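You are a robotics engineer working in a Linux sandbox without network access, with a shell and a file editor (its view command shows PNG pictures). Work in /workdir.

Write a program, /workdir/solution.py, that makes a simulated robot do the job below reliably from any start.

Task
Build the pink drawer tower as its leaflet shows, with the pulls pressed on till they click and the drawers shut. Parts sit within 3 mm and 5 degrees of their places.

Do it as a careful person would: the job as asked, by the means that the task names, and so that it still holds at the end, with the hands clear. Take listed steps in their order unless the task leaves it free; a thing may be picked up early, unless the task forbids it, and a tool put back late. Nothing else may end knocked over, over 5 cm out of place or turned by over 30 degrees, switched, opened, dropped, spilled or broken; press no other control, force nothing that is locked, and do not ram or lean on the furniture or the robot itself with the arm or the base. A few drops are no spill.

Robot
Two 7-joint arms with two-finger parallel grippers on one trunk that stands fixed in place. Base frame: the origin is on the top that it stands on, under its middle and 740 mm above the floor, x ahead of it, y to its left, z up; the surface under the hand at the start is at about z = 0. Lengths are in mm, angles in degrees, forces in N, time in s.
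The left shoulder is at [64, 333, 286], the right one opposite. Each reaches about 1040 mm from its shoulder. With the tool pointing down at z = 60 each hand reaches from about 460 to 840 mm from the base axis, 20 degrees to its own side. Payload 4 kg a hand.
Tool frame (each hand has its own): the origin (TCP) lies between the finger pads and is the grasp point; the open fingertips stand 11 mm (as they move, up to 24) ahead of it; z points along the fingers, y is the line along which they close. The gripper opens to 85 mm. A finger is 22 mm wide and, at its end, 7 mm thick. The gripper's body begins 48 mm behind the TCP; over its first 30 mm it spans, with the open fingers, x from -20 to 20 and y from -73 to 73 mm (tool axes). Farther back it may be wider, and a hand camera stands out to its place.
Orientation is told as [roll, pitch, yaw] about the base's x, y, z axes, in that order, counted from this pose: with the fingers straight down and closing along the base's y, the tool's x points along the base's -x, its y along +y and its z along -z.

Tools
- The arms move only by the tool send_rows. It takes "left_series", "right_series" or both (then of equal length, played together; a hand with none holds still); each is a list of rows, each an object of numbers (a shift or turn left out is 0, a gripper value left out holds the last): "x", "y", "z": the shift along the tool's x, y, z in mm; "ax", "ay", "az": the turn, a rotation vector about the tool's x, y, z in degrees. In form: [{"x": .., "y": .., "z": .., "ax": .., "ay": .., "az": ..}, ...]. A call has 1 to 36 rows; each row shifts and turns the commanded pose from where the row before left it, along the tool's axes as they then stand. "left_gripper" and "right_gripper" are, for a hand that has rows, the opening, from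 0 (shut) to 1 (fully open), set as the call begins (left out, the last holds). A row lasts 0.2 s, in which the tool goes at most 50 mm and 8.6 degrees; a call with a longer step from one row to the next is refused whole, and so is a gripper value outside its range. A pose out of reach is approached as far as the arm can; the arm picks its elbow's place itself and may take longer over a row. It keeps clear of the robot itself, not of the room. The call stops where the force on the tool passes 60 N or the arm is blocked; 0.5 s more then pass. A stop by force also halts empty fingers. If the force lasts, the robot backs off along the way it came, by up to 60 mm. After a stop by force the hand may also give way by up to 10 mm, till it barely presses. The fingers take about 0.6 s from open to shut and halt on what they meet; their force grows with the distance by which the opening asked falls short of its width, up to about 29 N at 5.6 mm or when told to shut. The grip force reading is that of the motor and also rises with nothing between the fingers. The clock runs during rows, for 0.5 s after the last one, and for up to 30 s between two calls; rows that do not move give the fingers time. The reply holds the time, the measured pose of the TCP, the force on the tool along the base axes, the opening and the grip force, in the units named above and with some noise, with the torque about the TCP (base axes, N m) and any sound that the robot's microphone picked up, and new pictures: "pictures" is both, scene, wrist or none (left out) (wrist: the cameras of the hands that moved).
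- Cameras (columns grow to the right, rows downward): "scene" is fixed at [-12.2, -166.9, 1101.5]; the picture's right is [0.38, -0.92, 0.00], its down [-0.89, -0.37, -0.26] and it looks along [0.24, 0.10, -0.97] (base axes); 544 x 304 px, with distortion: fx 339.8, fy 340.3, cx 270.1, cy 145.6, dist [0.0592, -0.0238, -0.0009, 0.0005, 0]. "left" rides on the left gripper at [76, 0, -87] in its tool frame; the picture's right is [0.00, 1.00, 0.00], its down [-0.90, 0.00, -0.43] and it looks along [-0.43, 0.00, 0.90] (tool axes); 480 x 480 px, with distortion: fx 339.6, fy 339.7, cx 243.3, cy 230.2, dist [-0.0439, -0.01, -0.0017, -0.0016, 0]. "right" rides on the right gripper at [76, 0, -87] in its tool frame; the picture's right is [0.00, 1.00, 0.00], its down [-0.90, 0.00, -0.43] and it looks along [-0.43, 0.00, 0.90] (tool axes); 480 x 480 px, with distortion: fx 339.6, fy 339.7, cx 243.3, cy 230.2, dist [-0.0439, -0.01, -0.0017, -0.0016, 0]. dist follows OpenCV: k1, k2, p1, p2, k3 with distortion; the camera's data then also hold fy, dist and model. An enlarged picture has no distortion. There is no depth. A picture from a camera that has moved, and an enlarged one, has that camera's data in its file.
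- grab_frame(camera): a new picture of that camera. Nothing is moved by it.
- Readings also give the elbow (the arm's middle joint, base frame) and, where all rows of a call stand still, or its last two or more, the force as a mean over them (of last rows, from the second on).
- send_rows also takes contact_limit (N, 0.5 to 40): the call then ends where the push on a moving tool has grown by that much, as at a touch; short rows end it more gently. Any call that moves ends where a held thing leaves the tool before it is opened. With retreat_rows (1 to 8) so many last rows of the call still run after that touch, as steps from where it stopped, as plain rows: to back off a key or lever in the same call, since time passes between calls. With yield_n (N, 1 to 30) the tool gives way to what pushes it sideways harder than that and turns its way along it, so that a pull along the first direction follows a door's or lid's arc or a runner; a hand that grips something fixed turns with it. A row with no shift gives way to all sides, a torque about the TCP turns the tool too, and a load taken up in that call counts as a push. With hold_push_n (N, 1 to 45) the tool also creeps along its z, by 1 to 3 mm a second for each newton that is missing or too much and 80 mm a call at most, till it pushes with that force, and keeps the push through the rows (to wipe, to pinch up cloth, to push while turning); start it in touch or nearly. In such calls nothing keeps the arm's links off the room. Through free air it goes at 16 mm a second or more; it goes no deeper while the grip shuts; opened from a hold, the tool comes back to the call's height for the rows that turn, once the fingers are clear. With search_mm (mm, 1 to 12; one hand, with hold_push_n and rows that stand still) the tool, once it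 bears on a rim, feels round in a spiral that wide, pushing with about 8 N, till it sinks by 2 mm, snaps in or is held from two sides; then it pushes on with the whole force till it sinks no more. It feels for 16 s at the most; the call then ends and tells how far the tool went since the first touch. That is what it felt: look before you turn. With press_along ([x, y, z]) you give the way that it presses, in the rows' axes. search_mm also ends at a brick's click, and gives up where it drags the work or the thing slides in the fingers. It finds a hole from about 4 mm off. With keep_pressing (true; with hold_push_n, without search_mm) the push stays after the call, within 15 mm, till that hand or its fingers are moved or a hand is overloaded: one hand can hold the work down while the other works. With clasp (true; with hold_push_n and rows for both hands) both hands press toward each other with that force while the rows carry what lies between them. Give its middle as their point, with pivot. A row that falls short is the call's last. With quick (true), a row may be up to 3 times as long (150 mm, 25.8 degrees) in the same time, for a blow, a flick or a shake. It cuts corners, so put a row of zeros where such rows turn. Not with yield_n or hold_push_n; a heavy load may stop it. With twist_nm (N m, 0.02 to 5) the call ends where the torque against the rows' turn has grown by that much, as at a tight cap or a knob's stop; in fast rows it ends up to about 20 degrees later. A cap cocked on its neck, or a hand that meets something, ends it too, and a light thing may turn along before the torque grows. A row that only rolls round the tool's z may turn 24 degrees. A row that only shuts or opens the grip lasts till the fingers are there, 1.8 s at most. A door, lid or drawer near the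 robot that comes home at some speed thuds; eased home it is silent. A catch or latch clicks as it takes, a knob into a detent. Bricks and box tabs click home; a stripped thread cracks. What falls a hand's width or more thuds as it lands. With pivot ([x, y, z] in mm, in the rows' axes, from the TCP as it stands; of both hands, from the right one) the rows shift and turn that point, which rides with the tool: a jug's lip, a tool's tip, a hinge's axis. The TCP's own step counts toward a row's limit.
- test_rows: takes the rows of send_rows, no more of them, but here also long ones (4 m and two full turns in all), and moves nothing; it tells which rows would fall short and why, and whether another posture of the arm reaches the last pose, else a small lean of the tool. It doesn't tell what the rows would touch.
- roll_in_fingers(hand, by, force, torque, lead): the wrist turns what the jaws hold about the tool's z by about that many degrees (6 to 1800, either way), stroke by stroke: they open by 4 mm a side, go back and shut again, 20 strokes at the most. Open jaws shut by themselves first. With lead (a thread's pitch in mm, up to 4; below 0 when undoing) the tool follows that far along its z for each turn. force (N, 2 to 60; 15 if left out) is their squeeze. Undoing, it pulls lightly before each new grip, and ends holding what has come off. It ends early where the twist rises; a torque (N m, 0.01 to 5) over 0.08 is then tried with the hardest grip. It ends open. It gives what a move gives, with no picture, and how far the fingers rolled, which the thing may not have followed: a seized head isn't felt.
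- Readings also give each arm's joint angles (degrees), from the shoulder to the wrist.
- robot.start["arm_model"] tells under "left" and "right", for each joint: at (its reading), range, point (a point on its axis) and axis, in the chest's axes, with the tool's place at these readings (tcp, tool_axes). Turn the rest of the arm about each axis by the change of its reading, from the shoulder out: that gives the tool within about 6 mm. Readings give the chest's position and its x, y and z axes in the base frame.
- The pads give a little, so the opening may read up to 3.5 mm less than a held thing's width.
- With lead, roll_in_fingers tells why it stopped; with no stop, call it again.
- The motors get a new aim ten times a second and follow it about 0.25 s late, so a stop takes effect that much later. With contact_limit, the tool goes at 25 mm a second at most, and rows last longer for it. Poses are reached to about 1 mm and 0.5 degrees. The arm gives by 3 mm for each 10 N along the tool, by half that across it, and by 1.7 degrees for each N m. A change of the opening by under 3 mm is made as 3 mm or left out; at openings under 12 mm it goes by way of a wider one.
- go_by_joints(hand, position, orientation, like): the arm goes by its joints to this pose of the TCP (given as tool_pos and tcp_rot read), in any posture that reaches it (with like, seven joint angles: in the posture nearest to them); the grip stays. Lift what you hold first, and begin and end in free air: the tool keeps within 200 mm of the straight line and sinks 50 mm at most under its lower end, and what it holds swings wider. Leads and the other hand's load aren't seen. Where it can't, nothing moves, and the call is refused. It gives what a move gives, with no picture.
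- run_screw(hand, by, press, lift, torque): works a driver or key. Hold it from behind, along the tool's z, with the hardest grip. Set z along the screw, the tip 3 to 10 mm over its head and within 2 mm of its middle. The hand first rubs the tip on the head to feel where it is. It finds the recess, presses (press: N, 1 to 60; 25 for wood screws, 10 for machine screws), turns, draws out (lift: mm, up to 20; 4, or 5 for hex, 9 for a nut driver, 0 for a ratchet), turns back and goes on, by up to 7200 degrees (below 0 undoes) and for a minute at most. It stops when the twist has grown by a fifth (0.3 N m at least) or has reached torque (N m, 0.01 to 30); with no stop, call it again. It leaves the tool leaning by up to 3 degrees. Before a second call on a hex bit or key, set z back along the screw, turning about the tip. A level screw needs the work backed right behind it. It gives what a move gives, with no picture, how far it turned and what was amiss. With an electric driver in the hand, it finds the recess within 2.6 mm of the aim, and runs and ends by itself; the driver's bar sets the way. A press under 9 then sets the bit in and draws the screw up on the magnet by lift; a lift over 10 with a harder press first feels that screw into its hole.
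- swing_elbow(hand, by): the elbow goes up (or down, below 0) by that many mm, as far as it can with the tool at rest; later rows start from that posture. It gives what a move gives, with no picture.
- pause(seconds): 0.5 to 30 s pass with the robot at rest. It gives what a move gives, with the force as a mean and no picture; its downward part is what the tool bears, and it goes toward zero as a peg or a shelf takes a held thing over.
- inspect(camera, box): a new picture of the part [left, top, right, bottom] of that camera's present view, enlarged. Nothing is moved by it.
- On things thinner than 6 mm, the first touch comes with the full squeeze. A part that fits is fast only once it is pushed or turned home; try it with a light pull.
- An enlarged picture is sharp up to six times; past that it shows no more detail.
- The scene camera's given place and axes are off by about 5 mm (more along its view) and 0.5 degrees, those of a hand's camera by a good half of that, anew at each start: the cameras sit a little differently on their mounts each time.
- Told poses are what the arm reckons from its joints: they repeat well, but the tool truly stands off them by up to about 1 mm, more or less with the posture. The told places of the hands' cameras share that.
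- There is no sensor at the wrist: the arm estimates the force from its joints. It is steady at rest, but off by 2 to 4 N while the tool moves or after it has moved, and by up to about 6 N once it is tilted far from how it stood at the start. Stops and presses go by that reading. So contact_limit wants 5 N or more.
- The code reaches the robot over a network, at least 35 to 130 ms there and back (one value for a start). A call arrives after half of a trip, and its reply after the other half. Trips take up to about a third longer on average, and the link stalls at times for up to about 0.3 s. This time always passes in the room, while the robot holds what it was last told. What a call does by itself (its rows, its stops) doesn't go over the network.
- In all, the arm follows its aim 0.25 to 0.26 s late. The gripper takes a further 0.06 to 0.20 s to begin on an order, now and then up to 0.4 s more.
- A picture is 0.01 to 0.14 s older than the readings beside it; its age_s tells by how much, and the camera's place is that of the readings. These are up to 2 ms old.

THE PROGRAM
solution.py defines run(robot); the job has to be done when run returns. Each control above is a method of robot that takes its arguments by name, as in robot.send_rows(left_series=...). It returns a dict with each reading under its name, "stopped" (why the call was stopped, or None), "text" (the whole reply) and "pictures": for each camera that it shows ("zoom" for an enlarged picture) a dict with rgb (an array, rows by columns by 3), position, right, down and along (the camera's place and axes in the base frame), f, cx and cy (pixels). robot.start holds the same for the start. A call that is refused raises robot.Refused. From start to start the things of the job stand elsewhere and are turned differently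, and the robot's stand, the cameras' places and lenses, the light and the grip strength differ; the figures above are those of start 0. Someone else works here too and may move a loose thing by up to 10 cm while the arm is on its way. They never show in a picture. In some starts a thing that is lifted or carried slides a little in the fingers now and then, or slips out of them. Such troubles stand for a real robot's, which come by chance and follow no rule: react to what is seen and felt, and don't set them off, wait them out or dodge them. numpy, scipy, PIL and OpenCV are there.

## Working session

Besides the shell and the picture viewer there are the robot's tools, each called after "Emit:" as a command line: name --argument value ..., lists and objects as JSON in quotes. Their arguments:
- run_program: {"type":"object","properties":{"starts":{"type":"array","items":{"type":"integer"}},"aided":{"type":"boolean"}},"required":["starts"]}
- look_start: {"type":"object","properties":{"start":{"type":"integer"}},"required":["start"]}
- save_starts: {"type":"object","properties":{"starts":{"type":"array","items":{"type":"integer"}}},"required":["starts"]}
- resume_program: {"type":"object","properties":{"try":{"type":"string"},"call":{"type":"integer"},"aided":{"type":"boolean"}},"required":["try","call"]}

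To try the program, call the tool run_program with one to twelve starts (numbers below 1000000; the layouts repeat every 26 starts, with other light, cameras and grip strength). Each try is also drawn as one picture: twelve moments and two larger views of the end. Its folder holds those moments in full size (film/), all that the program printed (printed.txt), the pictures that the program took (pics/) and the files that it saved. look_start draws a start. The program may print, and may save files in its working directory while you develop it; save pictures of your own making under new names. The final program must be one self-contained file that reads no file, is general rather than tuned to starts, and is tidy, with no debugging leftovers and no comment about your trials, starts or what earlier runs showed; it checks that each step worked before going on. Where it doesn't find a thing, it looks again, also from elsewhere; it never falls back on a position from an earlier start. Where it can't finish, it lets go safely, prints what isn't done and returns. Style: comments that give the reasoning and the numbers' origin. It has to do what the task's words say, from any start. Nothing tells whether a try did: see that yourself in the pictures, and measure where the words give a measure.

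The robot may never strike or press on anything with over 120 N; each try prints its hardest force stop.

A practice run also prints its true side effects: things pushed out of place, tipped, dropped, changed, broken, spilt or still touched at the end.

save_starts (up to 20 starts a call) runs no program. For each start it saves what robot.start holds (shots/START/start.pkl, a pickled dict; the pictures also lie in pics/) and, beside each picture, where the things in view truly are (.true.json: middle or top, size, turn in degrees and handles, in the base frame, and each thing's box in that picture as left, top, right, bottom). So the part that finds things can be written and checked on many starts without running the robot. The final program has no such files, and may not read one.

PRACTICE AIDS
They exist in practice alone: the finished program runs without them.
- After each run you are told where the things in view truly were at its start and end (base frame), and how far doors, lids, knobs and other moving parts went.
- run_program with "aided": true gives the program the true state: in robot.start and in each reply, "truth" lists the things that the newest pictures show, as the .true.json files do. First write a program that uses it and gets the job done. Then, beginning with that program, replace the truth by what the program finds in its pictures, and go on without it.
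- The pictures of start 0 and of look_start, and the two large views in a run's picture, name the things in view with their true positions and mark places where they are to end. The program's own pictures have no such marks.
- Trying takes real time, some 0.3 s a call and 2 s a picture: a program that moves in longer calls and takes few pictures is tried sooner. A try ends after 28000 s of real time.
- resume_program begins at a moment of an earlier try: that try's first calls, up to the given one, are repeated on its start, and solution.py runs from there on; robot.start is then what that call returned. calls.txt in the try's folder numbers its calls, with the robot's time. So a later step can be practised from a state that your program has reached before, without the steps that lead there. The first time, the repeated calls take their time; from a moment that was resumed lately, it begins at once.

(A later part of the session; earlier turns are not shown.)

```bash
cd /workdir && cat src/50_world.py src/55_grips.py src/60_travel.py
```

```text
# ------------------------------------------------------------------ what stands where
# The hands come and go from above, so a map of heights tells all that they may meet.


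class Relief:
    """How high things that are no parts may stand on each spot: the leaflets, the other kit, the room's walls.
    Wherever a picture saw the table or a part, its line of sight is free; what no line has passed counts as taken."""

    CORNER, CELLS, CELL, UNSEEN = np.array([-200.0, -1100.0]), (240, 440), 5.0, 2000.0
    LEVELS = (300, 245, 200, 165, 135, 110, 90, 72, 56, 42, 30, 20, 11, 0)

    def __init__(self, rig):
        self.heights = np.full(self.CELLS[::-1], self.UNSEEN, np.float32)
        # The robot hides the table on its own side, where nothing else stands.
        y = [arm.chain.shoulder[1] for arm in rig.arms]
        self.clear(np.array([[x, side] for x in (-200, 120) for side in (min(y) - 70, max(y) + 70)]), 0)

    def clear(self, outline, height):
        limit = np.full_like(self.heights, self.UNSEEN)
        fill(limit, (outline - self.CORNER) / self.CELL, height)
        self.heights = np.minimum(self.heights, limit)

    def carve(self, picture, parts):
        def solid(colour):
            return cv2.morphologyEx(np.uint8(picture.colour(colour) > 0.5), cv2.MORPH_CLOSE, disc(1))

        def covers(part, margin):
            mask, box = np.zeros(picture.rgb.shape[:2], np.uint8), part.shape.bounds + np.outer([-1, 1], [margin, margin, 0])
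            local = apply(inv(picture.pose) @ part.pose, corners(box[None])[0])
            if local[:, 2].min() > 10:
                fill(mask, picture.pixel(local), 1)
            return mask

        # The height at which each pixel's line of sight ends.
        ends = np.where(cv2.morphologyEx(solid('table'), cv2.MORPH_OPEN, disc(3)), 0, self.UNSEEN).astype(np.float32)
        for part in parts:
            layers = [(cv2.dilate(solid(part.shape.colour), disc(4)) & covers(part, 4), part.top - 2)]
            if part.kind in ('wall', 'divider'):  # their wooden racks are 12 mm high at most
                layers.append((cv2.dilate(solid('board'), disc(2)) & covers(part, 70 if part.kind == 'divider' else 25), 10))
            for mask, height in layers:
                ends = np.where(mask, np.minimum(ends, height), ends).astype(np.float32)
        ends = cv2.dilate(ends, disc(1))
        for level in self.LEVELS:
            uv, weight = picture.ground(level, self.CORNER, self.CELLS, self.CELL)
            free = (weight > 0.005) & (cv2.remap(ends, uv, None, cv2.INTER_NEAREST) <= level)
            self.heights[free] = np.minimum(self.heights[free], level)

    def near_table(self, point):
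        """Whether any table has been seen within 60 mm of the point."""
        col, row = np.int32((point[:2] - self.CORNER) / self.CELL)
        return self.heights[row - 12:row + 13, col - 12:col + 13].min() == 0

    def clear_under(self, part):
        box = part.shape.bounds + np.outer([-1, 1], [4, 4, 0])
        self.clear(apply(part.pose, corners(box[None])[0])[:, :2], 0)


class Terrain:
    """The heights of everything in a square, and how far points stand above them."""

    def __init__(self, relief, solids, centre, half, cell):
        self.corner, self.cell, self.maps = np.asarray(centre[:2], float) - half, cell, {}
        size = int(2 * half / cell)
        to_relief = np.c_[np.eye(2) * cell, self.corner - relief.CORNER] / relief.CELL
        self.heights = cv2.warpAffine(cv2.morphologyEx(relief.heights, cv2.MORPH_CLOSE, np.ones((2, 2))), to_relief, (size, size),
                                      flags=cv2.INTER_NEAREST | cv2.WARP_INVERSE_MAP, borderValue=relief.UNSEEN)
        layer = np.zeros_like(self.heights)
        boxes = [box for pose, boxes in solids for box in apply(pose, corners(boxes))]
        for box in sorted(boxes, key=lambda b: b[:, 2].max()):
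            fill(layer, (box[:, :2] - self.corner) / cell, box[:, 2].max())
        self.heights = np.maximum(self.heights, layer)

    def headroom(self, poses, points, margin):
        """For each pose: how far its points stay above all that lies within `margin` of them sideways."""
        if margin not in self.maps:
            self.maps[margin] = cv2.dilate(self.heights, disc(margin / self.cell))
        poses = np.float32(poses).reshape(-1, 4, 4)
        x, y, z = np.moveaxis(poses[:, :3, :3] @ np.float32(points.T) + poses[:, :3, 3:], 1, 0)
        col, row = (np.clip(np.int32((v - np.float32(c)) / np.float32(self.cell) + 0.5), 0, len(self.heights) - 1)
                    for v, c in zip((x, y), self.corner))
        return (z - self.maps[margin][row, col]).min(1)


class World:
    """The parts, loose or built in, and all else that the hands must keep off."""

    def __init__(self, rig):
        self.rig, self.relief = rig, Relief(rig)
        self.parts, self.tower = [], []

    @property
    def loose(self):
        held = [arm.held for arm in self.rig.arms]
        return [p for p in self.parts if p not in self.tower and p not in held]

    def solids(self, skip=()):
        return [p.solid for p in self.loose + self.tower if p not in skip]

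    def terrain(self, centre=(400, 0), half=900.0, cell=4.0, skip=(), extra=()):
        return Terrain(self.relief, self.solids(skip) + [(np.eye(4), self.rig.trunk), *extra], centre, half, cell)


# ------------------------------------------------------------------ choosing a grip

# Where a part can be pinched: a frame whose y is the closing line, the half sizes of what lies between the pads,
# and a bonus for holding it near its middle.
PINCHES = dict(
    base=[(flat(0, 54.5, 13), (11, 1.5, 5), 0)],
    wall=[(flat(0, 0, 17.5, 90), (19, 6, 17.5), 0)],
    drawer=[(flat(0, -52.6, 22), (11, 1.4, 8), 0), (flat(0, 52.6, 22), (11, 1.4, 8), -0.1), (flat(0, 0, 18, 90), (19, 38, 12), 0)]
    + [(flat(k * 36.6, y, 22, 90), (11, 1.4, 8), -0.2) for k in (-1, 1) for y in (-18, 18)],
    divider=[(flat(0, 0, 17), (15, 1.5, 8), 0)],
    shelf=[(flat(k * 37.75, 0, 3.5, 90), (15, 13.25, 3.5), 0) for k in (-1, 1)]
    + [(flat(0, -46.25, 3.5), (11, 9.75, 3.5), -0.2), (flat(0, 44.25, 3.5), (11, 11.75, 3.5), -0.3)],
    top=[(flat(0, -4.5, 11), (11, 9.2, 5), 0), (flat(0, 21.2, 11), (11, 34.8, 5), -0.1), (flat(0, -49.2, 11), (15, 6.8, 5), -0.4)],
    pull=[(flat(0, -1, 5.25, 90), (6.5, 13, 5.25), 0), (flat(0, -5, 5.25), (5, 10.5, 5.25), -0.2)],
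    cup=[(flat(0, 0, 36, yaw), (2, 20, 12), 0) for yaw in range(0, 180, 30)])


def opening_for(width):
    """5 mm of air on either side; under 12 mm the fingers would first swing wider."""
    return float(np.clip(width + 10, 14, 85))


@functools.cache
def finger_points(opening):
    boxes = finger_boxes(opening)
    slim = boxes[:, 1, 2] > tip_ahead(opening) - 20
    return np.vstack([skin(boxes[slim], 4), skin(boxes[~slim], 9)])


WRIST_POINTS = skin(WRIST_BOXES, 16)


@functools.cache
def grips_of(kind):
    """Tool poses in the part's frame, each with the width gripped and its worth, which grows with the pads' area.
    The pads lie flat whichever way the tool leans about the closing line."""
    poses, widths, worths = [], [], []
    for frame, (half_x, half_y, half_z), bonus in PINCHES[kind]:
        face = np.stack(np.meshgrid(np.linspace(-half_x, half_x, 21), [0], np.linspace(-half_z, half_z, 21)), -1).reshape(-1, 3)
        full = min(1, 11 / half_x) * min(1, 9 / half_z)
        offsets = dict(pull=np.arange(-12, 13, 2), cup=[0]).get(kind, [0, 11 - half_x, half_x - 11] if half_x > 11 else [0])
        for lean, side, offset in itertools.product(np.arange(0, 360, 7.5), (0, 180), offsets):
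            tool = turn(Y, lean) @ DOWN @ turn(Z, side) @ shift(offset)
            local = apply(inv(tool), face)
            depths = local[abs(local[:, 0]) <= 11, 2]
            for tip in np.arange(min(depths.max(), depths.min() + 20), depths.min() + 3.5, -max(0.8, half_z / 8)):
                share = np.sum(depths <= tip) / len(face) / full
                if share > 0.22:
                    poses.append(frame @ tool @ shift(z=tip - tip_ahead(2 * half_y)))
                    widths.append(2 * half_y)
                    worths.append(bonus + np.log(min(share, 1)) - 0.01 * abs(offset))
    return np.array(poses), np.array(widths), np.array(worths)


def lean_of(tools):
    return np.degrees(np.arccos(np.clip(-tools[..., 2, 2], -1, 1)))


class Berth:
    """A part at some pose, and how well a hand can come to it there from above."""

    def __init__(self, world, part, pose):
        self.pose, boxes = pose, part.shape.boxes
        self.around = world.terrain(pose[:3, 3], 330, 1.0, skip=[part])
        self.whole = world.terrain(pose[:3, 3], 150, 1.0, skip=[part], extra=[(pose, boxes)])

    def cost(self, grips, widths):
        """Infinite where the hand would come within 1.5 mm of something; less room than 4, 10 or 25 mm costs a little."""
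        tools = self.pose @ grips
        cost = np.where(lean_of(tools) < 61, (lean_of(tools) / 35) ** 2, np.inf)
        for width in np.unique(widths):
            shut, apart = finger_points(width), finger_points(opening_for(width))
            tips = shut[shut[:, 2] > shut[:, 2].max() - 1]
            for terrain, points, margin, air, fine in (
                    (self.around, tips, 1.5, 0.8, np.inf), (self.whole, apart, 1.5, 0.8, np.inf), (self.around, shut, 1.5, 0.8, np.inf),
                    (self.around, WRIST_POINTS, 8, 6, np.inf), (self.around, apart, 4, 0.8, 0.4), (self.around, apart, 10, 0.8, 0.15),
                    (self.around, WRIST_POINTS, 25, 20, 0.4)):
                open_ones = np.flatnonzero((widths == width) & np.isfinite(cost))
                for some in np.array_split(open_ones, len(open_ones) // 300 + 1):
                    cost[some] += np.where(terrain.headroom(tools[some], points, margin) < air, fine, 0)
        return cost


def reach_cost(arm, tools):
    """Infinite for poses out of the arm's reach, there or 50 mm higher; being near a joint's end costs a little."""
    _, first, back = np.unique(np.round(tools.reshape(-1, 16) / ([0.01, 0.01, 0.01, 12] * 4)), axis=0, return_index=True, return_inverse=True)
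    room = np.minimum(*(arm.chain.solve(shift(z=z) @ tools[first])[1] for z in (0, 50)))[back.ravel()]
    return np.where(room > 4, 0.8 * np.maximum(1 - room / 20, 0) ** 2, np.inf)


class Plan:
    """Which arm takes a part by which grip (the tool's pose on the part), and to which of the goals."""

    def __init__(self, arm, grip, width, goal, worth):
        self.arm, self.grip, self.width, self.goal, self.worth = arm, grip, width, goal, worth


def plan_grip(world, part, pose, goals, shunned=()):
    """The best way to take a part from `pose` to one of the poses `goals` in one grip, or None."""
    grips, widths, worths = grips_of(part.kind)
    fit = np.any([lean_of(goal @ grips) < 61 for goal in goals], axis=0)
    grips, widths, worths = grips[fit], widths[fit], worths[fit]
    worths = worths - Berth(world, part, pose).cost(grips, widths)
    fit = np.isfinite(worths)
    if not fit.any():
        return None
    grips, widths, worths = grips[fit], widths[fit], worths[fit]
    taking = {arm: reach_cost(arm, pose @ grips) for arm in world.rig.arms}
    for old in shunned:
        taking[old.arm] += 1.5 * (np.einsum('nij,ij->n', grips[:, :3, :3], old.grip[:3, :3]) > 2.8) * (widths == old.width)
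    best = None
    for k, goal in enumerate(goals):
        there = worths - Berth(world, part, goal).cost(grips, widths)
        for arm in world.rig.arms:
            fit = np.flatnonzero(there - taking[arm] > (best.worth if best else -np.inf))
            if len(fit):
                total = (there - taking[arm])[fit] - reach_cost(arm, goal @ grips[fit])
                if total.max() > (best.worth if best else -np.inf):
                    n = fit[total.argmax()]
                    best = Plan(arm, grips[n], widths[n], k, total.max())
    return best


# ------------------------------------------------------------------ getting about


class Setback(Exception):
    """A step didn't work out, but may at another try."""


def tool_at(heading, pitch):
    """The tool pointing down, its camera on the side away from `heading`; a pitch leans the camera towards the vertical."""
    return turn(Z, heading) @ turn(Y, pitch) @ DOWN


class Pilot:
    """Moves the arms through free air."""

    def __init__(self, world):
        self.world, self.rig, self.parked = world, world.rig, set()

    def unfold(self):
        """Draws each hand up and back along its own arm, where the way must be free, and sets its elbow upright."""
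        for arm in self.rig.arms:
            bearing, radius, z = arm.chain.polar(arm.aim)
            arm.slide(25 * Z)
            arm.line(arm.chain.at_polar(arm.aim, bearing, min(radius, 330), 400))
        for arm in self.rig.arms:
            self.straighten(arm, 0)
            self.parked.add(arm)

    def straighten(self, arm, roll=None):
        """Brings the arm into the posture that the plans count on."""
        q = arm.chain.solve([arm.aim])[0][0]
        goal = arm.aim if roll is None else arm.aim @ turn(Z, roll - q[6])
        q = arm.chain.solve([goal])[0][0]
        angles = Rotation.from_matrix((goal @ DOWN)[:3, :3]).as_euler('xyz', degrees=True)
        try:
            self.rig.call('go_by_joints', hand=arm.name, position=goal[:3, 3].tolist(), orientation=angles.tolist(), like=q.tolist())
        except self.rig.robot.Refused as refusal:
            log('straighten refused', refusal)  # dev
            self.rig.call('swing_elbow', hand=arm.name, by=200)
        arm.aim = arm.pose

    def route(self, arm, goal, terrain):
        """The lowest way to the goal that keeps 15 mm over everything: up, round the shoulder and down."""
        chain, start, points = arm.chain, arm.aim, arm.points
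        snug = min(2, *terrain.headroom([start, goal], points, 4)) - 1

        def clear(poses, margin, air):
            q, room = chain.solve(poses)
            return room.min() > 1 and np.all(abs(np.diff(q[:, 6])) < 60) and terrain.headroom(poses, points, margin).min() >= air

        straight = [start] + between(start, goal, 12, 5)
        if norm(rotvec(inv(start) @ goal)) < 25 and len(straight) < 16 and clear(straight, 8, 8):
            return between(start, goal, 25, 7)
        ends = chain.polar(start), chain.polar(goal)
        for margin, (rise, draw) in itertools.product((24, 12, 4), self.DETOURS):
            height = max(start[2, 3], goal[2, 3]) + rise
            a, b = (chain.at_polar(pose, bearing, radius + np.clip(400 - radius, -draw, draw), height)
                    for pose, (bearing, radius, _) in zip((start, goal), ends))
            if terrain.headroom([a, b], points, margin).min() < 15 or chain.solve([a, b])[1].min() < 1:
                continue
            across = chain.swing(a, b, arm.joints[6])
            # Slanting legs begin with a lift, to come out from between the neighbours.
            up, down = (between(p, shift(z=min(40, height - p[2, 3])) @ p, 25, 7) for p in (start, goal))
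            up, down = up + between(up[-1], a, 25, 7), down + between(down[-1], b, 25, 7)
            if clear([a] + across, margin, 15) and clear([start] + up, 4, snug) and clear([goal] + down, 4, snug):
                return up + across + down[::-1] + [goal]
        return None

    DETOURS = sorted(itertools.product((0, 30, 70, 120, 190, 270), (0, 70, 160, 300)), key=lambda d: d[0] + 0.6 * d[1])

    @staticmethod
    def gap(spines, others):
        """The air between two arms."""
        return spatial.cKDTree(others.reshape(-1, 3)).query(spines.reshape(-1, 3))[0].min() - 110

    def make_way(self, arm, poses):
        """Parks the other arm high, near its own shoulder and as far as may be from these poses of `arm`."""
        other = self.rig.other(arm)
        spines = arm.chain.spine(arm.chain.solve(poses)[0])
        if other in self.parked and self.gap(spines, other.chain.spine(other.joints)) > 50:
            return
        terrain, side = self.world.terrain(), np.sign(other.chain.shoulder[1])
        spots = np.array([other.chain.at_polar(tool_at(side * bearing + 180 + roll, 0), side * bearing, radius, 420)
                          for bearing in range(-40, 110, 10) for radius in (290, 380) for roll in (-90, 0, 90)])
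        q, room = other.chain.solve(spots)
        worth = np.array([min(self.gap(spines, spine), 220) for spine in other.chain.spine(q)]) - 0.1 * abs(q - other.joints).max(1)
        fit = (room > 10) & (terrain.headroom(spots, other.points, 24) > 30)
        for k in [k for k in np.argsort(-worth) if fit[k]][:6]:
            path = self.route(other, spots[k], terrain)
            if path and self.gap(other.chain.spine(other.chain.solve(path)[0]), arm.chain.spine(arm.joints)) > 0:
                self.follow(other, path)
                self.parked.add(other)
                return
        raise Setback('the other arm has nowhere to go')

    def follow(self, arm, path):
        stopped = arm.send(path)
        miss = six_of(inv(arm.pose) @ path[-1])
        if stopped or norm(miss[:3]) > 5 or norm(miss[3:]) > 3:
            arm.aim = arm.pose
            raise Setback(f'the {arm.name} arm did not arrive: {stopped}')
        if abs(arm.joints[2]) > 25 and abs(arm.joints[4]) > 8:
            self.rig.call('swing_elbow', hand=arm.name, by=100)  # the elbow has drifted aside
            arm.aim = arm.pose

    def go(self, arm, goal, beyond=()):
        """Takes the arm to a pose in free air; `beyond` are poses that it will go on to."""
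        path = self.route(arm, goal, self.world.terrain())
        if path is None:
            raise Setback(f'no way for the {arm.name} arm')
        self.make_way(arm, [arm.aim] + path + list(beyond))
        self.parked.discard(arm)
        self.follow(arm, path)

    def above(self, arm, pose, least=25.0):
        """The pose raised till the hand and its load are in free air."""
        terrain = self.world.terrain(pose[:3, 3], 360, 2.0)
        rises = [max(least, 16 - terrain.headroom(pose, arm.points, margin)[0]) for margin in (12, 6, 2)]
        return shift(z=next((r for r in rises if r < 140), 70)) @ pose

    def view(self, arms, target, distance, turned=None, unlike=()):
        """Takes a hand camera to where it sees the target from about `distance`, steeply and clear of the fingers.
        The hand is turned as `turned` if that can be, and otherwise than the poses `unlike`."""
        terrain, choices = self.world.terrain(), []
        for arm in arms:
            tools = [tool_at(heading, pitch) for heading in range(0, 360, 20) for pitch in (-20, 0, 14, 32, 50)]
            tools = np.array(tools + ([] if turned is None else [turned]))
            sight = tools[:, :3, :3] @ arm.camera[:3, :3] @ unit([0, -0.2, 1])
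            cost = 5 * (1 + sight[:, 2]) + (lean_of(tools) / 60) ** 2 - 3.0 * (np.arange(len(tools)) == 90)
            for pose in unlike:
                cost += 2 * np.maximum(tools[:, :3, 0] @ pose[:3, 0], 0) ** 2
            for stretch in (1, 1.25, 1.55, 0.85):
                poses = tools.copy()
                poses[:, :3, 3] = target - stretch * distance * sight - tools[:, :3, :3] @ arm.camera[:3, 3]
                q, room = arm.chain.solve(poses)
                total = cost + 3 * abs(np.log(stretch)) + abs(q - arm.joints).max(1) / 500 + np.maximum(1 - room / 25, 0)
                total += 0.4 * (terrain.headroom(poses, arm.points, 24) < 20) + 0.3 * (arm in self.parked)
                fit = (room > 6) & (sight[:, 2] < -0.7) & (terrain.headroom(poses, arm.points, 12) > 16)
                choices += [(c, arm, pose) for c, pose in zip(total[fit], poses[fit])]
        for _, arm, pose in sorted(choices, key=lambda c: c[0])[:8]:
            if self.route(arm, pose, terrain):
                self.go(arm, pose)
                return arm
        return None
```

```bash
cd /workdir && cat src/65_survey.py src/90_dev.py t10.py build.sh; for s in 8 15 18; do echo == $s; tail -25 runs/011_start$s/log.txt | cut -c1-220; done
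```

```text
# ------------------------------------------------------------------ the first look round


def look_at(arm, points):
    """A picture of these points, enlarged if they fill only part of the view."""
    uv = arm.foresee(arm.pose).project(points)
    middle, half = (uv.min(0) + uv.max(0)) / 2, max(np.ptp(uv, axis=0).max() / 2 + 10, 40)
    if half > 170:
        return arm.snap()
    middle = np.clip(middle, half, arm.sample.size - half - 1)
    return arm.snap(np.r_[middle - half, middle + half])


def around(part, margin=12.0):
    return apply(part.pose, corners((part.shape.bounds + np.outer([-1, 1], [margin, margin, 0]))[None])[0])


class Scout:
    """Finds the parts and keeps track of them."""

    PITCH, HEIGHT = 170.0, 420.0  # pictures from this height and this far apart show each spot steeply about three times

    def __init__(self, pilot):
        self.pilot, self.world, self.rig = pilot, pilot.world, pilot.rig
        self.nodes = np.array([(x, y, 0) for x in 140 + self.PITCH * np.arange(4) for y in self.PITCH * np.arange(-5, 6)])

    def tour(self, nodes):
        """Pictures of these spots, each arm taking those on its side."""
        pictures = []
        for arm in sorted(self.rig.arms, key=lambda a: a in self.pilot.parked):
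            mine = [n for n in nodes if (n[1] > 0) == (arm.chain.shoulder[1] > 0)]
            while mine:
                node = mine.pop(int(np.argmin([norm(n - arm.aim[:3, 3]) for n in mine])))
                if self.world.relief.near_table(node):
                    looker = self.pilot.view([arm], node, self.HEIGHT) or self.pilot.view([self.rig.other(arm)], node, self.HEIGHT)
                    if looker:
                        pictures.append(looker.snap())
                        self.world.relief.carve(pictures[-1], self.world.parts)
        return pictures

    def missing(self):
        return [kind for kind in KIT if sum(p.kind == kind for p in self.world.parts) < KIT[kind]]

    def survey(self):
        """Looks round the hands' first places, then round each part found, and farther out while any is missing."""
        world, start = self.world, self.rig.robot.start
        hints, reach, todo = np.array([arm.pose[:3, 3] * [1, 1, 0] for arm in self.rig.arms]), 260, self.nodes
        for data in start['pictures'].values():
            world.relief.carve(Picture(data, blinds=self.rig.blinds()), [])
        self.pilot.unfold()
        pictures = [arm.snap() for arm in self.rig.arms]
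        for picture in pictures:
            world.relief.carve(picture, [])
        while reach < 700:
            near = norm(todo[:, None] - hints).min(1) < reach
            fresh, todo = self.tour(todo[near]), todo[~near]
            pictures += fresh
            if fresh and self.missing():
                world.parts += search(self.missing(), pictures, world.parts, *self.bounds(pictures))
                log('found', collections.Counter(p.kind for p in world.parts))  # dev
            if not fresh and not self.missing():
                break
            hints = np.array([p.middle * [1, 1, 0] for p in world.parts] or hints)
            reach = 150 if fresh else reach + self.PITCH
        for arm in self.rig.arms:
            self.calibrate(arm)
        # Now that the cameras' places are known, the same pictures tell more.
        for picture in pictures:
            picture.mount = picture.arm.mount
        for part in world.parts:
            part.pose = fit_resting(part, best_views(pictures, part, 3), world.solids([part])).pose
        world.parts += search(self.missing(), pictures, world.parts, *self.bounds(pictures))
        dividers = [p for p in world.parts if p.kind == 'divider']
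        world.parts += [find_board(dividers, pictures)] if dividers else []
        world.relief = Relief(self.rig)
        for picture in pictures:
            world.relief.carve(picture, world.parts)
        for part in world.parts:
            world.relief.clear_under(part)
        log_world(world)  # dev

    @staticmethod
    def bounds(pictures):
        spots = np.array([p.on_level(p.size * [0.5, 0.35], 0)[:2] for p in pictures])
        return np.maximum(spots.min(0) - 220, [-40, -1000]), spots.max(0) + 220

    def calibrate(self, arm):
        """Finds how the camera really sits on the hand, from views of one plate with the hand turned four ways."""
        plates = [p for p in self.world.parts if p.kind in ('base', 'shelf', 'top', 'drawer')]
        for plate in sorted(plates, key=lambda p: abs(arm.chain.polar(p.pose)[1] - 430) + abs(p.pose[0, 3] - 320) + 80 * (p.kind == 'drawer'))[:3]:
            pictures, poses = [], []
            while len(poses) < 4 and self.pilot.view([arm], plate.middle, 230, unlike=poses):
                poses.append(arm.pose)
                pictures.append(look_at(arm, around(plate, 15)))
            trials = [[fit_resting(p, [picture], reach=9, loose=True) for picture in pictures] for p in turnings(plate)]
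            fits = [f for f in max(trials, key=lambda t: sum(map(merit, t))) if f.match > 0.3]
            log('calibrate', arm.name, plate.kind, [round(sum(map(merit, t))) for t in trials], [round(f.match, 2) for f in fits])  # dev
            if len(fits) >= 3:
                arm.mount, (plate.pose,) = fit_mount([fits])
                log('  mount', np.round(six_of(arm.mount), 2), 'plate', np.round(six_of(plate.pose), 2))  # dev
                return
        raise Setback(f'the {arm.name} camera could not be calibrated')


import time, pickle, traceback
_T0, _LOG, _N = time.time(), [], [0, 0, 0.0]
np.set_printoptions(suppress=True, linewidth=200)

def log(*a):
    if not _LOG: _LOG.append(open('log.txt', 'w'))
    print(f'[{time.time() - _T0:4.0f} {_N[2]:5.0f}]', *a, file=_LOG[0], flush=True)

def log_call(rig, name, arguments):
    _N[0] += 1; r = rig.reply; _N[2] = r.get('t', 0)
    hand = arguments.get('hand') or ('left' if 'left_series' in arguments else 'right')
    opts = {k: (round(v, 2) if isinstance(v, float) else v) for k, v in arguments.items() if not k.endswith('series') and k not in ('hand', 'like', 'position', 'orientation')}
    extra = {k: v for k, v in r.items() if k not in ('text', 'pictures', 'stopped', 't') and not k.startswith(('left', 'right', 'chest'))}
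    log('   .', name[:5], hand[0], len(arguments.get(hand + '_series', [])), opts or '', r[hand + '_tool_pos'], r[hand + '_tcp_rot'], 'F', r[hand + '_force'], 'w', r[hand + '_gripper_width'],
        'q', np.round(r[hand + '_joint angles']).astype(int).tolist(), extra or '', ('STOP ' + r['stopped']) if r['stopped'] else '')
    known = ('t:', 'left_', 'right_', 'chest ')
    for line in r['text'].splitlines():
        if line.strip() and not line.startswith(known) and line != r['stopped']: log('   TEXT', line[:300])

def log_world(world):
    for p in world.parts: log('  part', p.kind, np.round(p.pose[:3, 3], 1), round(yaw_of(p.pose), 1), round(tilt_of(p.pose), 1), round(float(getattr(p, 'match', 0)), 2))
    h = world.terrain((400, 0), 700, 2.0).heights
    v = np.interp(h, [0, 12, 50, 100, 300, 2000], [0, 50, 110, 160, 225, 255]).astype(np.uint8)
    cv2.imwrite('terrain.png', cv2.applyColorMap(np.ascontiguousarray(v.T[::-1, ::-1]), cv2.COLORMAP_TURBO)[140:590])

def log_fit(name, *fits):
    _N[1] += 1
    ims = {}
    for fit in fits:
        for o, targets, w in fit.pairs:
            p = o.picture
            im = ims.setdefault(id(p), cv2.resize(p.rgb[:, :, ::-1], None, fx=1.5, fy=1.5, interpolation=cv2.INTER_CUBIC))
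            trust = w / edge_weights(o, 1.0)
            for uv, t in zip(o.uv, trust):
                cv2.circle(im, tuple(np.round(((uv + .5) * 1.5 - .5) * 8).astype(int)), 7, (0, 255, 0) if t > 0.3 else (255, 80, 0), -1, cv2.LINE_AA, 3)
    for k, im in enumerate(ims.values()): cv2.imwrite(f'f{_N[1]:03d}_{name}{k}.jpg', im, [cv2.IMWRITE_JPEG_QUALITY, 88])
    log(f'  fit f{_N[1]:03d} {name}', *[f'match {f.match:.2f} seen {f.seen:.0f} doubt {np.round(f.doubt, 2)}' for f in fits])

def run(robot):
    rig = Rig(robot); world = World(rig); scout = Scout(Pilot(world))
    try:
        scout.survey()
    except Exception:
        log(traceback.format_exc()); print(traceback.format_exc()[-600:])
    pickle.dump(([(p.kind, p.pose) for p in world.parts], world.relief.heights), open('world.pkl', 'wb'))
import data, numpy as np, solution as S, sys, time, pickle
class R: pass
def world(n):
    r = R(); r.start = data.start(n); rig = S.Rig(r); W = S.World(rig)
    parts, W.relief.heights = pickle.load(open(f'tmp/world{n}.pkl', 'rb'))
    W.parts = [S.Part(k, S.flat(*T[:2,3], dict(wall=8, divider=4).get(k, 0), S.yaw_of(T)) if k != 'pull' else T) for k, T in parts]
    return W
def steps():
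    for level in range(3):
        z = 8 + 42 * level
        yield 'wall', S.shift(-45, 0, z)
        yield 'wall', S.shift(45, 0, z)
        yield 'drawer', S.shift(0, -1, z)
        yield 'pull', S.shift(0, -61, z + 14)
        yield 'divider', S.shift(0, -1, z + 2)
        yield 'shelf' if level < 2 else 'top', S.shift(0, 0, z + 35)
    yield 'cup', S.shift(0, 22, 132)
if __name__ == '__main__':
  for n in map(int, sys.argv[1:]):
    W = world(n); base = [p for p in W.parts if p.kind == 'base'][0]; W.tower = [base]; out = []; t0 = time.time()
    for kind, place in steps():
        c = [p for p in W.loose if p.kind == kind]
        if not c: out.append(kind + ':none'); continue
        part = min(c, key=lambda p: S.norm(p.middle - S.apply(base.pose, [0, -70, 0])))
        goals = [base.pose @ place @ S.turn(S.Z, a) for a in dict(wall=(0, 180), divider=(0, 180), cup=range(0, 360, 60)).get(kind, [0])]
        p = S.plan_grip(W, part, part.pose, goals)
        if p is None: out.append(f'{kind}:FAIL{np.round(part.pose[:2,3]).astype(int).tolist()}')
        elif p.worth < -0.9: out.append(f'{kind}:{p.arm.name[0]}{p.worth:.1f}/{S.lean_of(part.pose @ p.grip):.0f}/{S.lean_of(goals[p.goal] @ p.grip):.0f}')
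        part.pose = goals[0]; W.tower.append(part)
    print(n, f'{time.time()-t0:.0f}s', ' '.join(out), flush=True)
#!/bin/bash
cd /workdir
if [ "$1" = final ]; then cat src/[0-8]*.py | grep -v '# dev$' > solution.py; else cat src/*.py > solution.py; fi
== 8
[ 106   212]    . swing r 0 {'by': 100} [306.5, -52.7, 145.9] [0.0, 0.1, 79.9] F [1.2, 2.3, 0.8] w 85.2 q [73, 23, 32, 115, -16, 47, -131]  
[ 106   212]    TEXT right hand out of reach, approached as far as the arm can: row 1
[ 107   212] calibrate right base [1180, 724] [np.float64(0.77), np.float64(0.74), np.float64(0.77), np.float64(0.74)]
[ 107   212]   mount [-1.01  4.18  0.5   0.11  0.    0.  ] plate [ 302.09  -73.24   -0.01    0.03    0.05 -179.99]
[ 115   212]   part shelf [452.9 129.9   0.2] -64.1 0.3 0.6
[ 115   212]   part top [430.4 -53.3   1.3] -86.1 0.3 0.61
[ 115   212]   part drawer [ 451.  -168.4    0.3] -81.8 0.2 0.62
[ 115   212]   part shelf [554.  316.    0.4] -24.0 0.1 0.59
[ 115   212]   part drawer [ 286.1 -189.4   -1. ] -86.1 0.1 0.62
[ 115   212]   part base [301.6 -72.5   1.3] -180.0 0.1 0.61
[ 115   212]   part wall [275.9 227.3   7.7] 77.8 0.0 0.68
[ 115   212]   part drawer [  86.1 -201.4   -0.9] -157.9 0.2 0.57
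[ 115   212]   part wall [267.5 188.2   7.6] 77.9 0.1 0.63
[ 115   212]   part wall [259.2 148.5   7.5] 77.8 0.4 0.59
[ 115   212]   part wall [250.6 108.8   6.4] 77.9 0.3 0.6
[ 115   212]   part wall [242.   70.3   6.7] 77.4 0.0 0.57
[ 115   212]   part wall [233.4  30.9   8.4] 77.4 0.0 0.53
[ 115   212]   part divider [ 454.7 -323.7    4.4] 90.2 0.1 0.7
[ 115   212]   part divider [ 499.  -323.6    1.1] 89.8 0.1 0.69
[ 115   212]   part divider [ 411.3 -324.     4. ] 89.8 0.0 0.63
[ 115   212]   part cup [ 344.9 -351.2    0.3] 28.0 0.1 0.47
[ 115   212]   part pull [ 515.3 -471.9    7.3] -89.8 30.4 0.68
[ 115   212]   part pull [ 626.8 -355.4    7.5] -147.0 30.4 0.62
[ 115   212]   part pull [ 189.3 -427.5    6.5] 9.9 30.4 0.55
[ 115   212]   part board [ 455.3 -319.5   -0.9] -90.0 0.1 0.0
== 15
[   1     4]    TEXT right joints allow a turn about the tool's z of: [360.0, -50.0]
[   2     5]    . send_ r 2  [386.8, -377.0, 400.2] [0.1, -0.1, -0.1] F [1.5, -1.3, -2.5] w 85.1 q [107, -35, 68, 89, 34, 104, 145]  
[   2     5]    TEXT right joints allow a turn about the tool's z of: [360.0, -40.0]
[   4    13]    . go_by l 0  [325.3, 133.3, 400.0] [0.1, 0.0, 143.7] F [1.9, 1.0, 1.4] w 85.1 q [23, 3, -14, 87, 0, 91, -1]  
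[   6    20]    . go_by r 0  [386.6, -376.9, 399.9] [0.1, 0.0, -171.7] F [0.2, -4.1, -1.0] w 85.1 q [5, 2, 14, 88, 0, 90, 17]  
[  17    20] Traceback (most recent call last):
  File "solution.py", line 1570, in run
    scout.survey()
    ~~~~~~~~~~~~^^
  File "solution.py", line 1480, in survey
    fresh, todo = self.tour(todo[near]), todo[~near]
                  ~~~~~~~~~^^^^^^^^^^^^
  File "solution.py", line 1459, in tour
    looker = self.pilot.view([arm], node, self.HEIGHT) or self.pilot.view([self.rig.other(arm)], node, self.HEIGHT)
                                                          ~~~~~~~~~~~~~~~^^^^^^^^^^^^^^^^^^^^^^^^^^^^^^^^^^^^^^^^^^
  File "solution.py", line 1420, in view
    self.go(arm, pose)
    ~~~~~~~^^^^^^^^^^^
  File "solution.py", line 1389, in go
    self.make_way(arm, [arm.aim] + path + list(beyond))
    ~~~~~~~~~~~~~^^^^^^^^^^^^^^^^^^^^^^^^^^^^^^^^^^^^^^
  File "solution.py", line 1372, in make_way
    raise Setback('the other arm has nowhere to go')
<run_path>.Setback: the other arm has nowhere to go

== 18
[  22    58]    TEXT left joints allow a turn about the tool's z of: [70.0, -300.0]
[  25    64]    . send_ l 21  [303.5, 620.0, 420.6] [0.1, -0.1, 140.4] F [0.6, 0.5, 0.0] w 85.1 q [-38, 9, 14, 76, -2, 95, 92]  
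[  25    64]    TEXT left joints allow a turn about the tool's z of: [80.0, -270.0]
[  26    68]    . send_ r 16  [259.6, 169.8, 318.7] [-0.2, 14.2, 179.5] F [0.8, -1.1, 1.6] w 85.1 q [69, 30, -12, 67, 20, 82, -83]  
[  26    68]    TEXT right joints allow a turn about the tool's z of: [100.0, -280.0]
[  27    68] Traceback (most recent call last):
  File "solution.py", line 1570, in run
    scout.survey()
    ~~~~~~~~~~~~^^
  File "solution.py", line 1480, in survey
    fresh, todo = self.tour(todo[near]), todo[~near]
                  ~~~~~~~~~^^^^^^^^^^^^
  File "solution.py", line 1459, in tour
    looker = self.pilot.view([arm], node, self.HEIGHT) or self.pilot.view([self.rig.other(arm)], node, self.HEIGHT)
             ~~~~~~~~~~~~~~~^^^^^^^^^^^^^^^^^^^^^^^^^^
  File "solution.py", line 1420, in view
    self.go(arm, pose)
    ~~~~~~~^^^^^^^^^^^
  File "solution.py", line 1389, in go
    self.make_way(arm, [arm.aim] + path + list(beyond))
    ~~~~~~~~~~~~~^^^^^^^^^^^^^^^^^^^^^^^^^^^^^^^^^^^^^^
  File "solution.py", line 1372, in make_way
    raise Setback('the other arm has nowhere to go')
<run_path>.Setback: the other arm has nowhere to go
```

View /workdir/runs/011_start8/film.png

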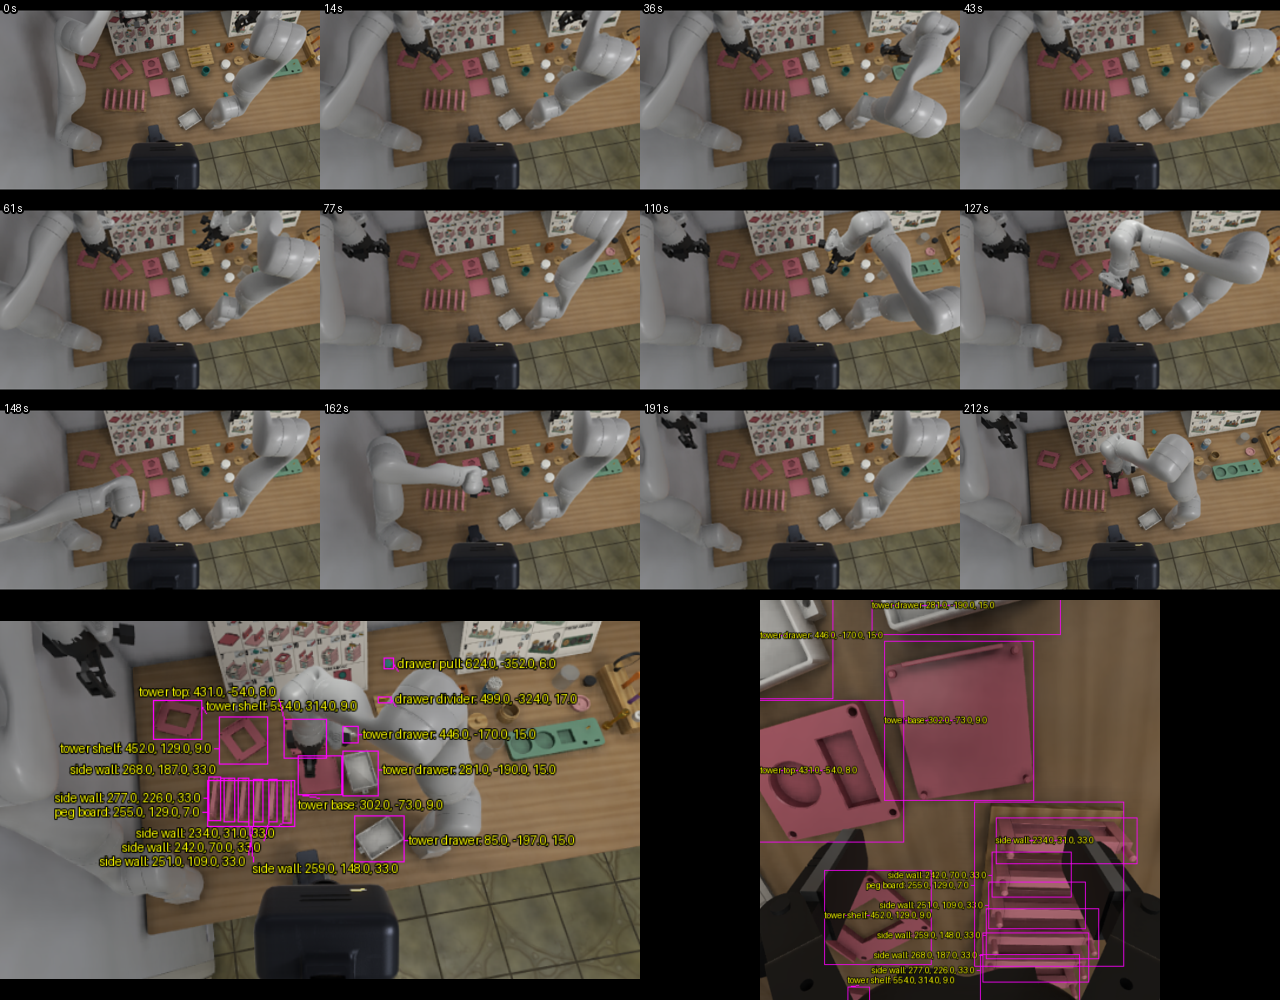

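View /workdir/runs/011_start8/terrain.png

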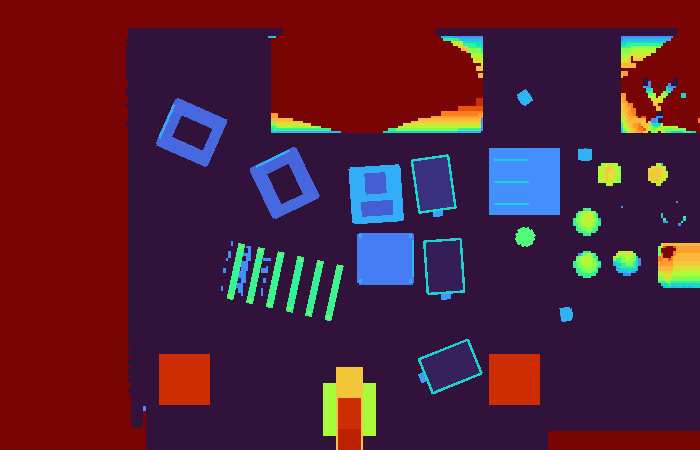

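```bash
cd /workdir && grep -v 'joints allow' runs/011_start8/log.txt | cut -c1-170 | head -100; cat runs/011_start8/calls.txt | tail -5
```

```text
[   1     1]    . send_ l 1  [543.1, -5.0, 310.2] [-0.1, 0.0, 0.1] F [0.1, -1.1, -0.6] w 85.2 q [33, 41, -3, 47, 2, 93, 144]  
[   1     4]    . send_ l 11  [331.0, 142.7, 399.5] [-0.2, -0.2, 0.2] F [-0.6, -0.8, 0.1] w 85.2 q [28, 2, -6, 88, 0, 90, 145]  
[   2     4]    . send_ r 1  [387.9, -492.6, 362.4] [-0.1, 0.0, -0.1] F [-0.2, 1.1, -0.3] w 85.2 q [2, 7, 34, 89, -4, 84, -148]  
[   2     6]    . send_ r 3  [355.6, -477.0, 399.9] [-0.1, 0.0, -0.1] F [0.3, -1.0, -0.9] w 85.2 q [4, 2, 32, 88, -1, 90, -152]  
[   4    14]    . go_by l 0  [331.3, 142.1, 400.1] [0.2, 0.1, 145.3] F [0.4, -0.7, -0.1] w 85.2 q [30, 2, -4, 87, 0, 90, 0]  
[   6    25]    . go_by r 0  [355.4, -477.5, 400.0] [-0.2, -0.1, -153.5] F [0.8, 1.8, 0.6] w 85.2 q [-18, 2, 9, 87, 0, 91, 54]  
[  18    36]    . send_ r 14  [261.7, -491.1, 318.3] [0.1, 13.9, 159.9] F [1.2, 1.3, 0.1] w 85.2 q [-28, -17, 13, 120, -1, 64, 20]  
[  19    37]    . send_ r 4  [165.1, -517.4, 321.6] [0.0, 0.6, 160.1] F [0.5, 2.0, -0.6] w 85.2 q [-31, -15, 22, 116, 6, 78, 31]  
[  21    43]    . send_ r 26  [336.6, -534.7, 286.7] [0.2, 31.9, 80.1] F [2.1, -0.7, -2.3] w 85.2 q [-16, 5, -8, 114, 36, 67, -109]  
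[  23    47]    . send_ r 13  [490.2, -458.9, 318.5] [0.1, 14.3, 80.1] F [0.6, -0.2, -2.1] w 85.2 q [-16, 20, -12, 82, 19, 80, -99]  
[  24    50]    . send_ r 13  [441.0, -306.6, 318.1] [0.1, 14.2, 139.8] F [0.9, 0.0, -1.7] w 85.2 q [-11, 5, -26, 101, 15, 66, -60]  
[  24    51]    . swing r 0 {'by': 100} [441.0, -306.6, 318.0] [0.1, 14.2, 139.8] F [0.9, 0.0, -1.7] w 85.2 q [-11, 5, -26, 101, 15, 66, -60]  
[  24    51]    TEXT right hand out of reach, approached as far as the arm can: row 1
[  26    53]    . send_ r 7  [284.7, -294.6, 318.1] [0.0, 14.1, 120.3] F [1.1, -0.8, -0.4] w 85.2 q [-13, -14, -30, 116, 7, 73, -78]  
[  28    60]    . send_ r 32  [405.9, -297.0, 286.5] [0.1, 32.1, -119.9] F [2.2, 2.8, 0.6] w 85.2 q [-20, 2, 3, 118, -37, 61, 102]  
[  30    63]    . send_ r 7  [453.2, -144.2, 286.4] [-0.2, 31.7, -100.0] F [1.9, 4.1, -0.2] w 85.2 q [-4, 13, -10, 106, -34, 58, 92]  
[  31    66]    . send_ r 13  [334.7, -45.7, 318.2] [0.3, 13.9, -60.1] F [0.7, 2.6, -0.9] w 85.2 q [18, 12, -22, 94, -10, 73, 84]  
[  33    70]    . send_ l 12  [348.9, 329.5, 420.0] [0.0, 0.1, -179.9] F [0.5, -0.8, 0.3] w 85.2 q [13, -4, 12, 90, 1, 94, -1]  
[  35    77]    . send_ r 32  [455.6, -634.0, 317.6] [0.1, 14.0, 120.3] F [0.6, 0.3, -1.0] w 85.2 q [-15, 18, 26, 86, -3, 64, -20]  
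[  54    77] found Counter({'wall': 6, 'drawer': 3, 'divider': 3, 'pull': 3, 'shelf': 2, 'top': 1, 'base': 1, 'cup': 1})
[  59   100]    . send_ r 15  [537.8, -413.5, 286.3] [0.2, 31.8, 140.1] F [-0.4, -1.7, -1.0] w 85.2 q [19, 10, 18, 108, 27, 40, -59]  
[  62   105]    . send_ r 19  [601.6, -355.5, 317.8] [0.0, 14.1, -159.9] F [0.1, 0.2, -0.2] w 85.2 q [-6, 23, 0, 77, -7, 67, 28]  
[  64   110]    . send_ r 19  [283.1, -213.0, 318.1] [0.1, 14.3, -119.8] F [2.5, 2.6, -1.2] w 85.2 q [2, -16, -9, 119, -14, 68, 53]  
[  66   114]    . send_ r 16  [179.4, -203.5, 318.5] [0.1, 13.8, -40.0] F [1.3, 1.8, -1.4] w 85.2 q [23, -16, 0, 119, -13, 83, 119]  
[  68   120]    . send_ r 26  [167.0, -338.6, 321.2] [-0.1, 0.1, -180.0] F [-0.1, 1.2, -0.9] w 85.2 q [-24, -30, -8, 123, -4, 86, 18]  
[  70   126]    . send_ r 24  [178.1, -33.0, 318.0] [0.0, 14.0, -39.8] F [0.9, 1.9, -0.6] w 85.2 q [24, 2, -31, 105, -14, 73, 89]  
[  70   127]    . swing r 0 {'by': 100} [178.3, -33.0, 318.3] [0.1, 13.9, -39.9] F [0.9, 1.9, -0.6] w 85.2 q [24, 1, -31, 105, -14, 73, 89]  
[  70   127]    TEXT right hand out of reach, approached as far as the arm can: row 1
[  72   131]    . send_ r 14  [282.8, -143.8, 420.2] [-0.2, 0.2, -50.1] F [1.3, 1.8, 0.3] w 85.2 q [16, -3, -22, 88, -1, 95, 92]  
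[  73   132]    . send_ l 5  [334.1, 341.8, 321.3] [0.1, 0.1, -179.8] F [1.6, -0.7, -0.2] w 85.2 q [11, -5, 12, 108, 1, 76, 1]  
[  75   138]    . send_ l 23  [404.7, 213.6, 286.2] [0.0, 32.1, -119.7] F [1.0, 0.1, 0.7] w 85.2 q [41, 13, -4, 105, 33, 74, -118]  
[  77   141]    . send_ l 12  [268.7, 137.3, 318.2] [-0.1, 14.4, -139.8] F [0.7, -0.9, -0.2] w 85.2 q [45, -2, -12, 108, 14, 76, -101]  
[  79   144]    . send_ l 7  [112.5, 124.6, 317.6] [0.0, 14.3, -119.7] F [1.3, -0.9, 0.0] w 85.2 q [55, -4, -29, 110, 6, 85, -145]  
[  81   148]    . send_ r 17  [435.0, -396.5, 419.5] [-0.3, -0.2, -99.8] F [-0.3, 2.4, -1.8] w 85.2 q [-9, 9, 2, 75, 0, 95, 91]  
[  83   155]    . send_ l 31  [621.8, 297.6, 318.2] [-0.3, 14.0, -119.6] F [1.2, 0.6, 0.7] w 85.2 q [9, 32, -3, 63, 15, 82, -73]  
[  85   162]    . send_ l 32  [251.3, -49.3, 135.4] [-0.4, 13.8, 160.5] F [-0.5, -0.5, 0.6] w 85.2 q [51, 26, -27, 114, 38, 40, -84]  
[  86   163]    . swing l 0 {'by': 100} [251.4, -49.6, 136.0] [-0.3, 13.9, 160.5] F [-0.5, -0.5, 0.6] w 85.2 q [60, 24, -15, 114, 30, 37, -77]  
[  86   163]    TEXT left hand out of reach, approached as far as the arm can: row 1
[  88   168]    . send_ l 18  [289.8, -122.0, 136.9] [-0.1, 13.6, -100.4] F [0.2, -0.7, -0.1] w 85.2 q [72, 44, 8, 75, 2, 73, -146]  
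[  90   176]    . send_ l 36  [327.7, -24.4, 136.8] [0.0, 14.3, 59.9] F [-0.7, 0.3, 0.1] w 85.2 q [6, 42, -59, 106, 31, 47, 44]  
[  91   178]    . swing l 0 {'by': 100} [327.8, -24.4, 136.9] [-0.1, 14.3, 59.9] F [-1.3, 0.2, 0.5] w 85.2 q [34, 29, -12, 106, -12, 42, 84]  
[  91   178]    TEXT left hand out of reach, approached as far as the arm can: row 1
[  93   182]    . send_ l 16  [320.1, -76.6, 145.5] [0.4, 0.1, -20.2] F [-1.0, 0.4, 0.4] w 85.2 q [42, 36, -25, 92, 17, 56, 128]  
[  95   182] calibrate left base [1191, 744] [np.float64(0.78), np.float64(0.78), np.float64(0.79), np.float64(0.71)]
[  95   182]   mount [ 1.56 -1.59 -3.65  0.35  0.01 -0.18] plate [ 301.95  -72.2    -0.28   -0.     -0.04 -179.52]
[  97   191]    . send_ l 32  [440.8, 329.7, 420.4] [-0.2, 0.0, 89.9] F [0.6, -0.7, 0.2] w 85.2 q [0, 9, 1, 76, 0, 95, 90]  
[  99   197]    . send_ r 26  [341.7, -106.7, 136.6] [-0.2, 14.3, -39.9] F [1.3, 2.1, 0.9] w 85.2 q [12, 26, -20, 113, -6, 48, 114]  
[ 101   202]    . send_ r 22  [286.5, -85.2, 145.6] [-0.4, 0.0, -140.1] F [-0.3, 2.0, -1.2] w 85.2 q [51, 17, 6, 121, -3, 42, -3]  
[ 104   208]    . send_ r 22  [277.0, -26.9, 136.4] [0.3, 13.7, 120.2] F [0.1, 0.7, -2.2] w 85.2 q [88, 29, 35, 110, -5, 52, -113]  
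[ 105   211]    . send_ r 11  [306.3, -52.9, 145.8] [0.1, 0.1, 79.9] F [0.8, 1.2, 1.0] w 85.2 q [80, 24, 42, 116, -22, 48, -125]  
[ 106   212]    . swing r 0 {'by': 100} [306.5, -52.7, 145.9] [0.0, 0.1, 79.9] F [1.2, 2.3, 0.8] w 85.2 q [73, 23, 32, 115, -16, 47, -131]  
[ 106   212]    TEXT right hand out of reach, approached as far as the arm can: row 1
[ 107   212] calibrate right base [1180, 724] [np.float64(0.77), np.float64(0.74), np.float64(0.77), np.float64(0.74)]
[ 107   212]   mount [-1.01  4.18  0.5   0.11  0.    0.  ] plate [ 302.09  -73.24   -0.01    0.03    0.05 -179.99]
[ 115   212]   part shelf [452.9 129.9   0.2] -64.1 0.3 0.6
[ 115   212]   part top [430.4 -53.3   1.3] -86.1 0.3 0.61
[ 115   212]   part drawer [ 451.  -168.4    0.3] -81.8 0.2 0.62
[ 115   212]   part shelf [554.  316.    0.4] -24.0 0.1 0.59
[ 115   212]   part drawer [ 286.1 -189.4   -1. ] -86.1 0.1 0.62
[ 115   212]   part base [301.6 -72.5   1.3] -180.0 0.1 0.61
[ 115   212]   part wall [275.9 227.3   7.7] 77.8 0.0 0.68
[ 115   212]   part drawer [  86.1 -201.4   -0.9] -157.9 0.2 0.57
[ 115   212]   part wall [267.5 188.2   7.6] 77.9 0.1 0.63
[ 115   212]   part wall [259.2 148.5   7.5] 77.8 0.4 0.59
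[ 115   212]   part wall [250.6 108.8   6.4] 77.9 0.3 0.6
[ 115   212]   part wall [242.   70.3   6.7] 77.4 0.0 0.57
[ 115   212]   part wall [233.4  30.9   8.4] 77.4 0.0 0.53
[ 115   212]   part divider [ 454.7 -323.7    4.4] 90.2 0.1 0.7
[ 115   212]   part divider [ 499.  -323.6    1.1] 89.8 0.1 0.69
[ 115   212]   part divider [ 411.3 -324.     4. ] 89.8 0.0 0.63
[ 115   212]   part cup [ 344.9 -351.2    0.3] 28.0 0.1 0.47
[ 115   212]   part pull [ 515.3 -471.9    7.3] -89.8 30.4 0.68
[ 115   212]   part pull [ 626.8 -355.4    7.5] -147.0 30.4 0.62
[ 115   212]   part pull [ 189.3 -427.5    6.5] 9.9 30.4 0.55
[ 115   212]   part board [ 455.3 -319.5   -0.9] -90.0 0.1 0.0
71 207.7 s send_rows
72 207.8 s inspect
73 210.8 s send_rows
74 211.9 s swing_elbow
75 212.0 s inspect
```

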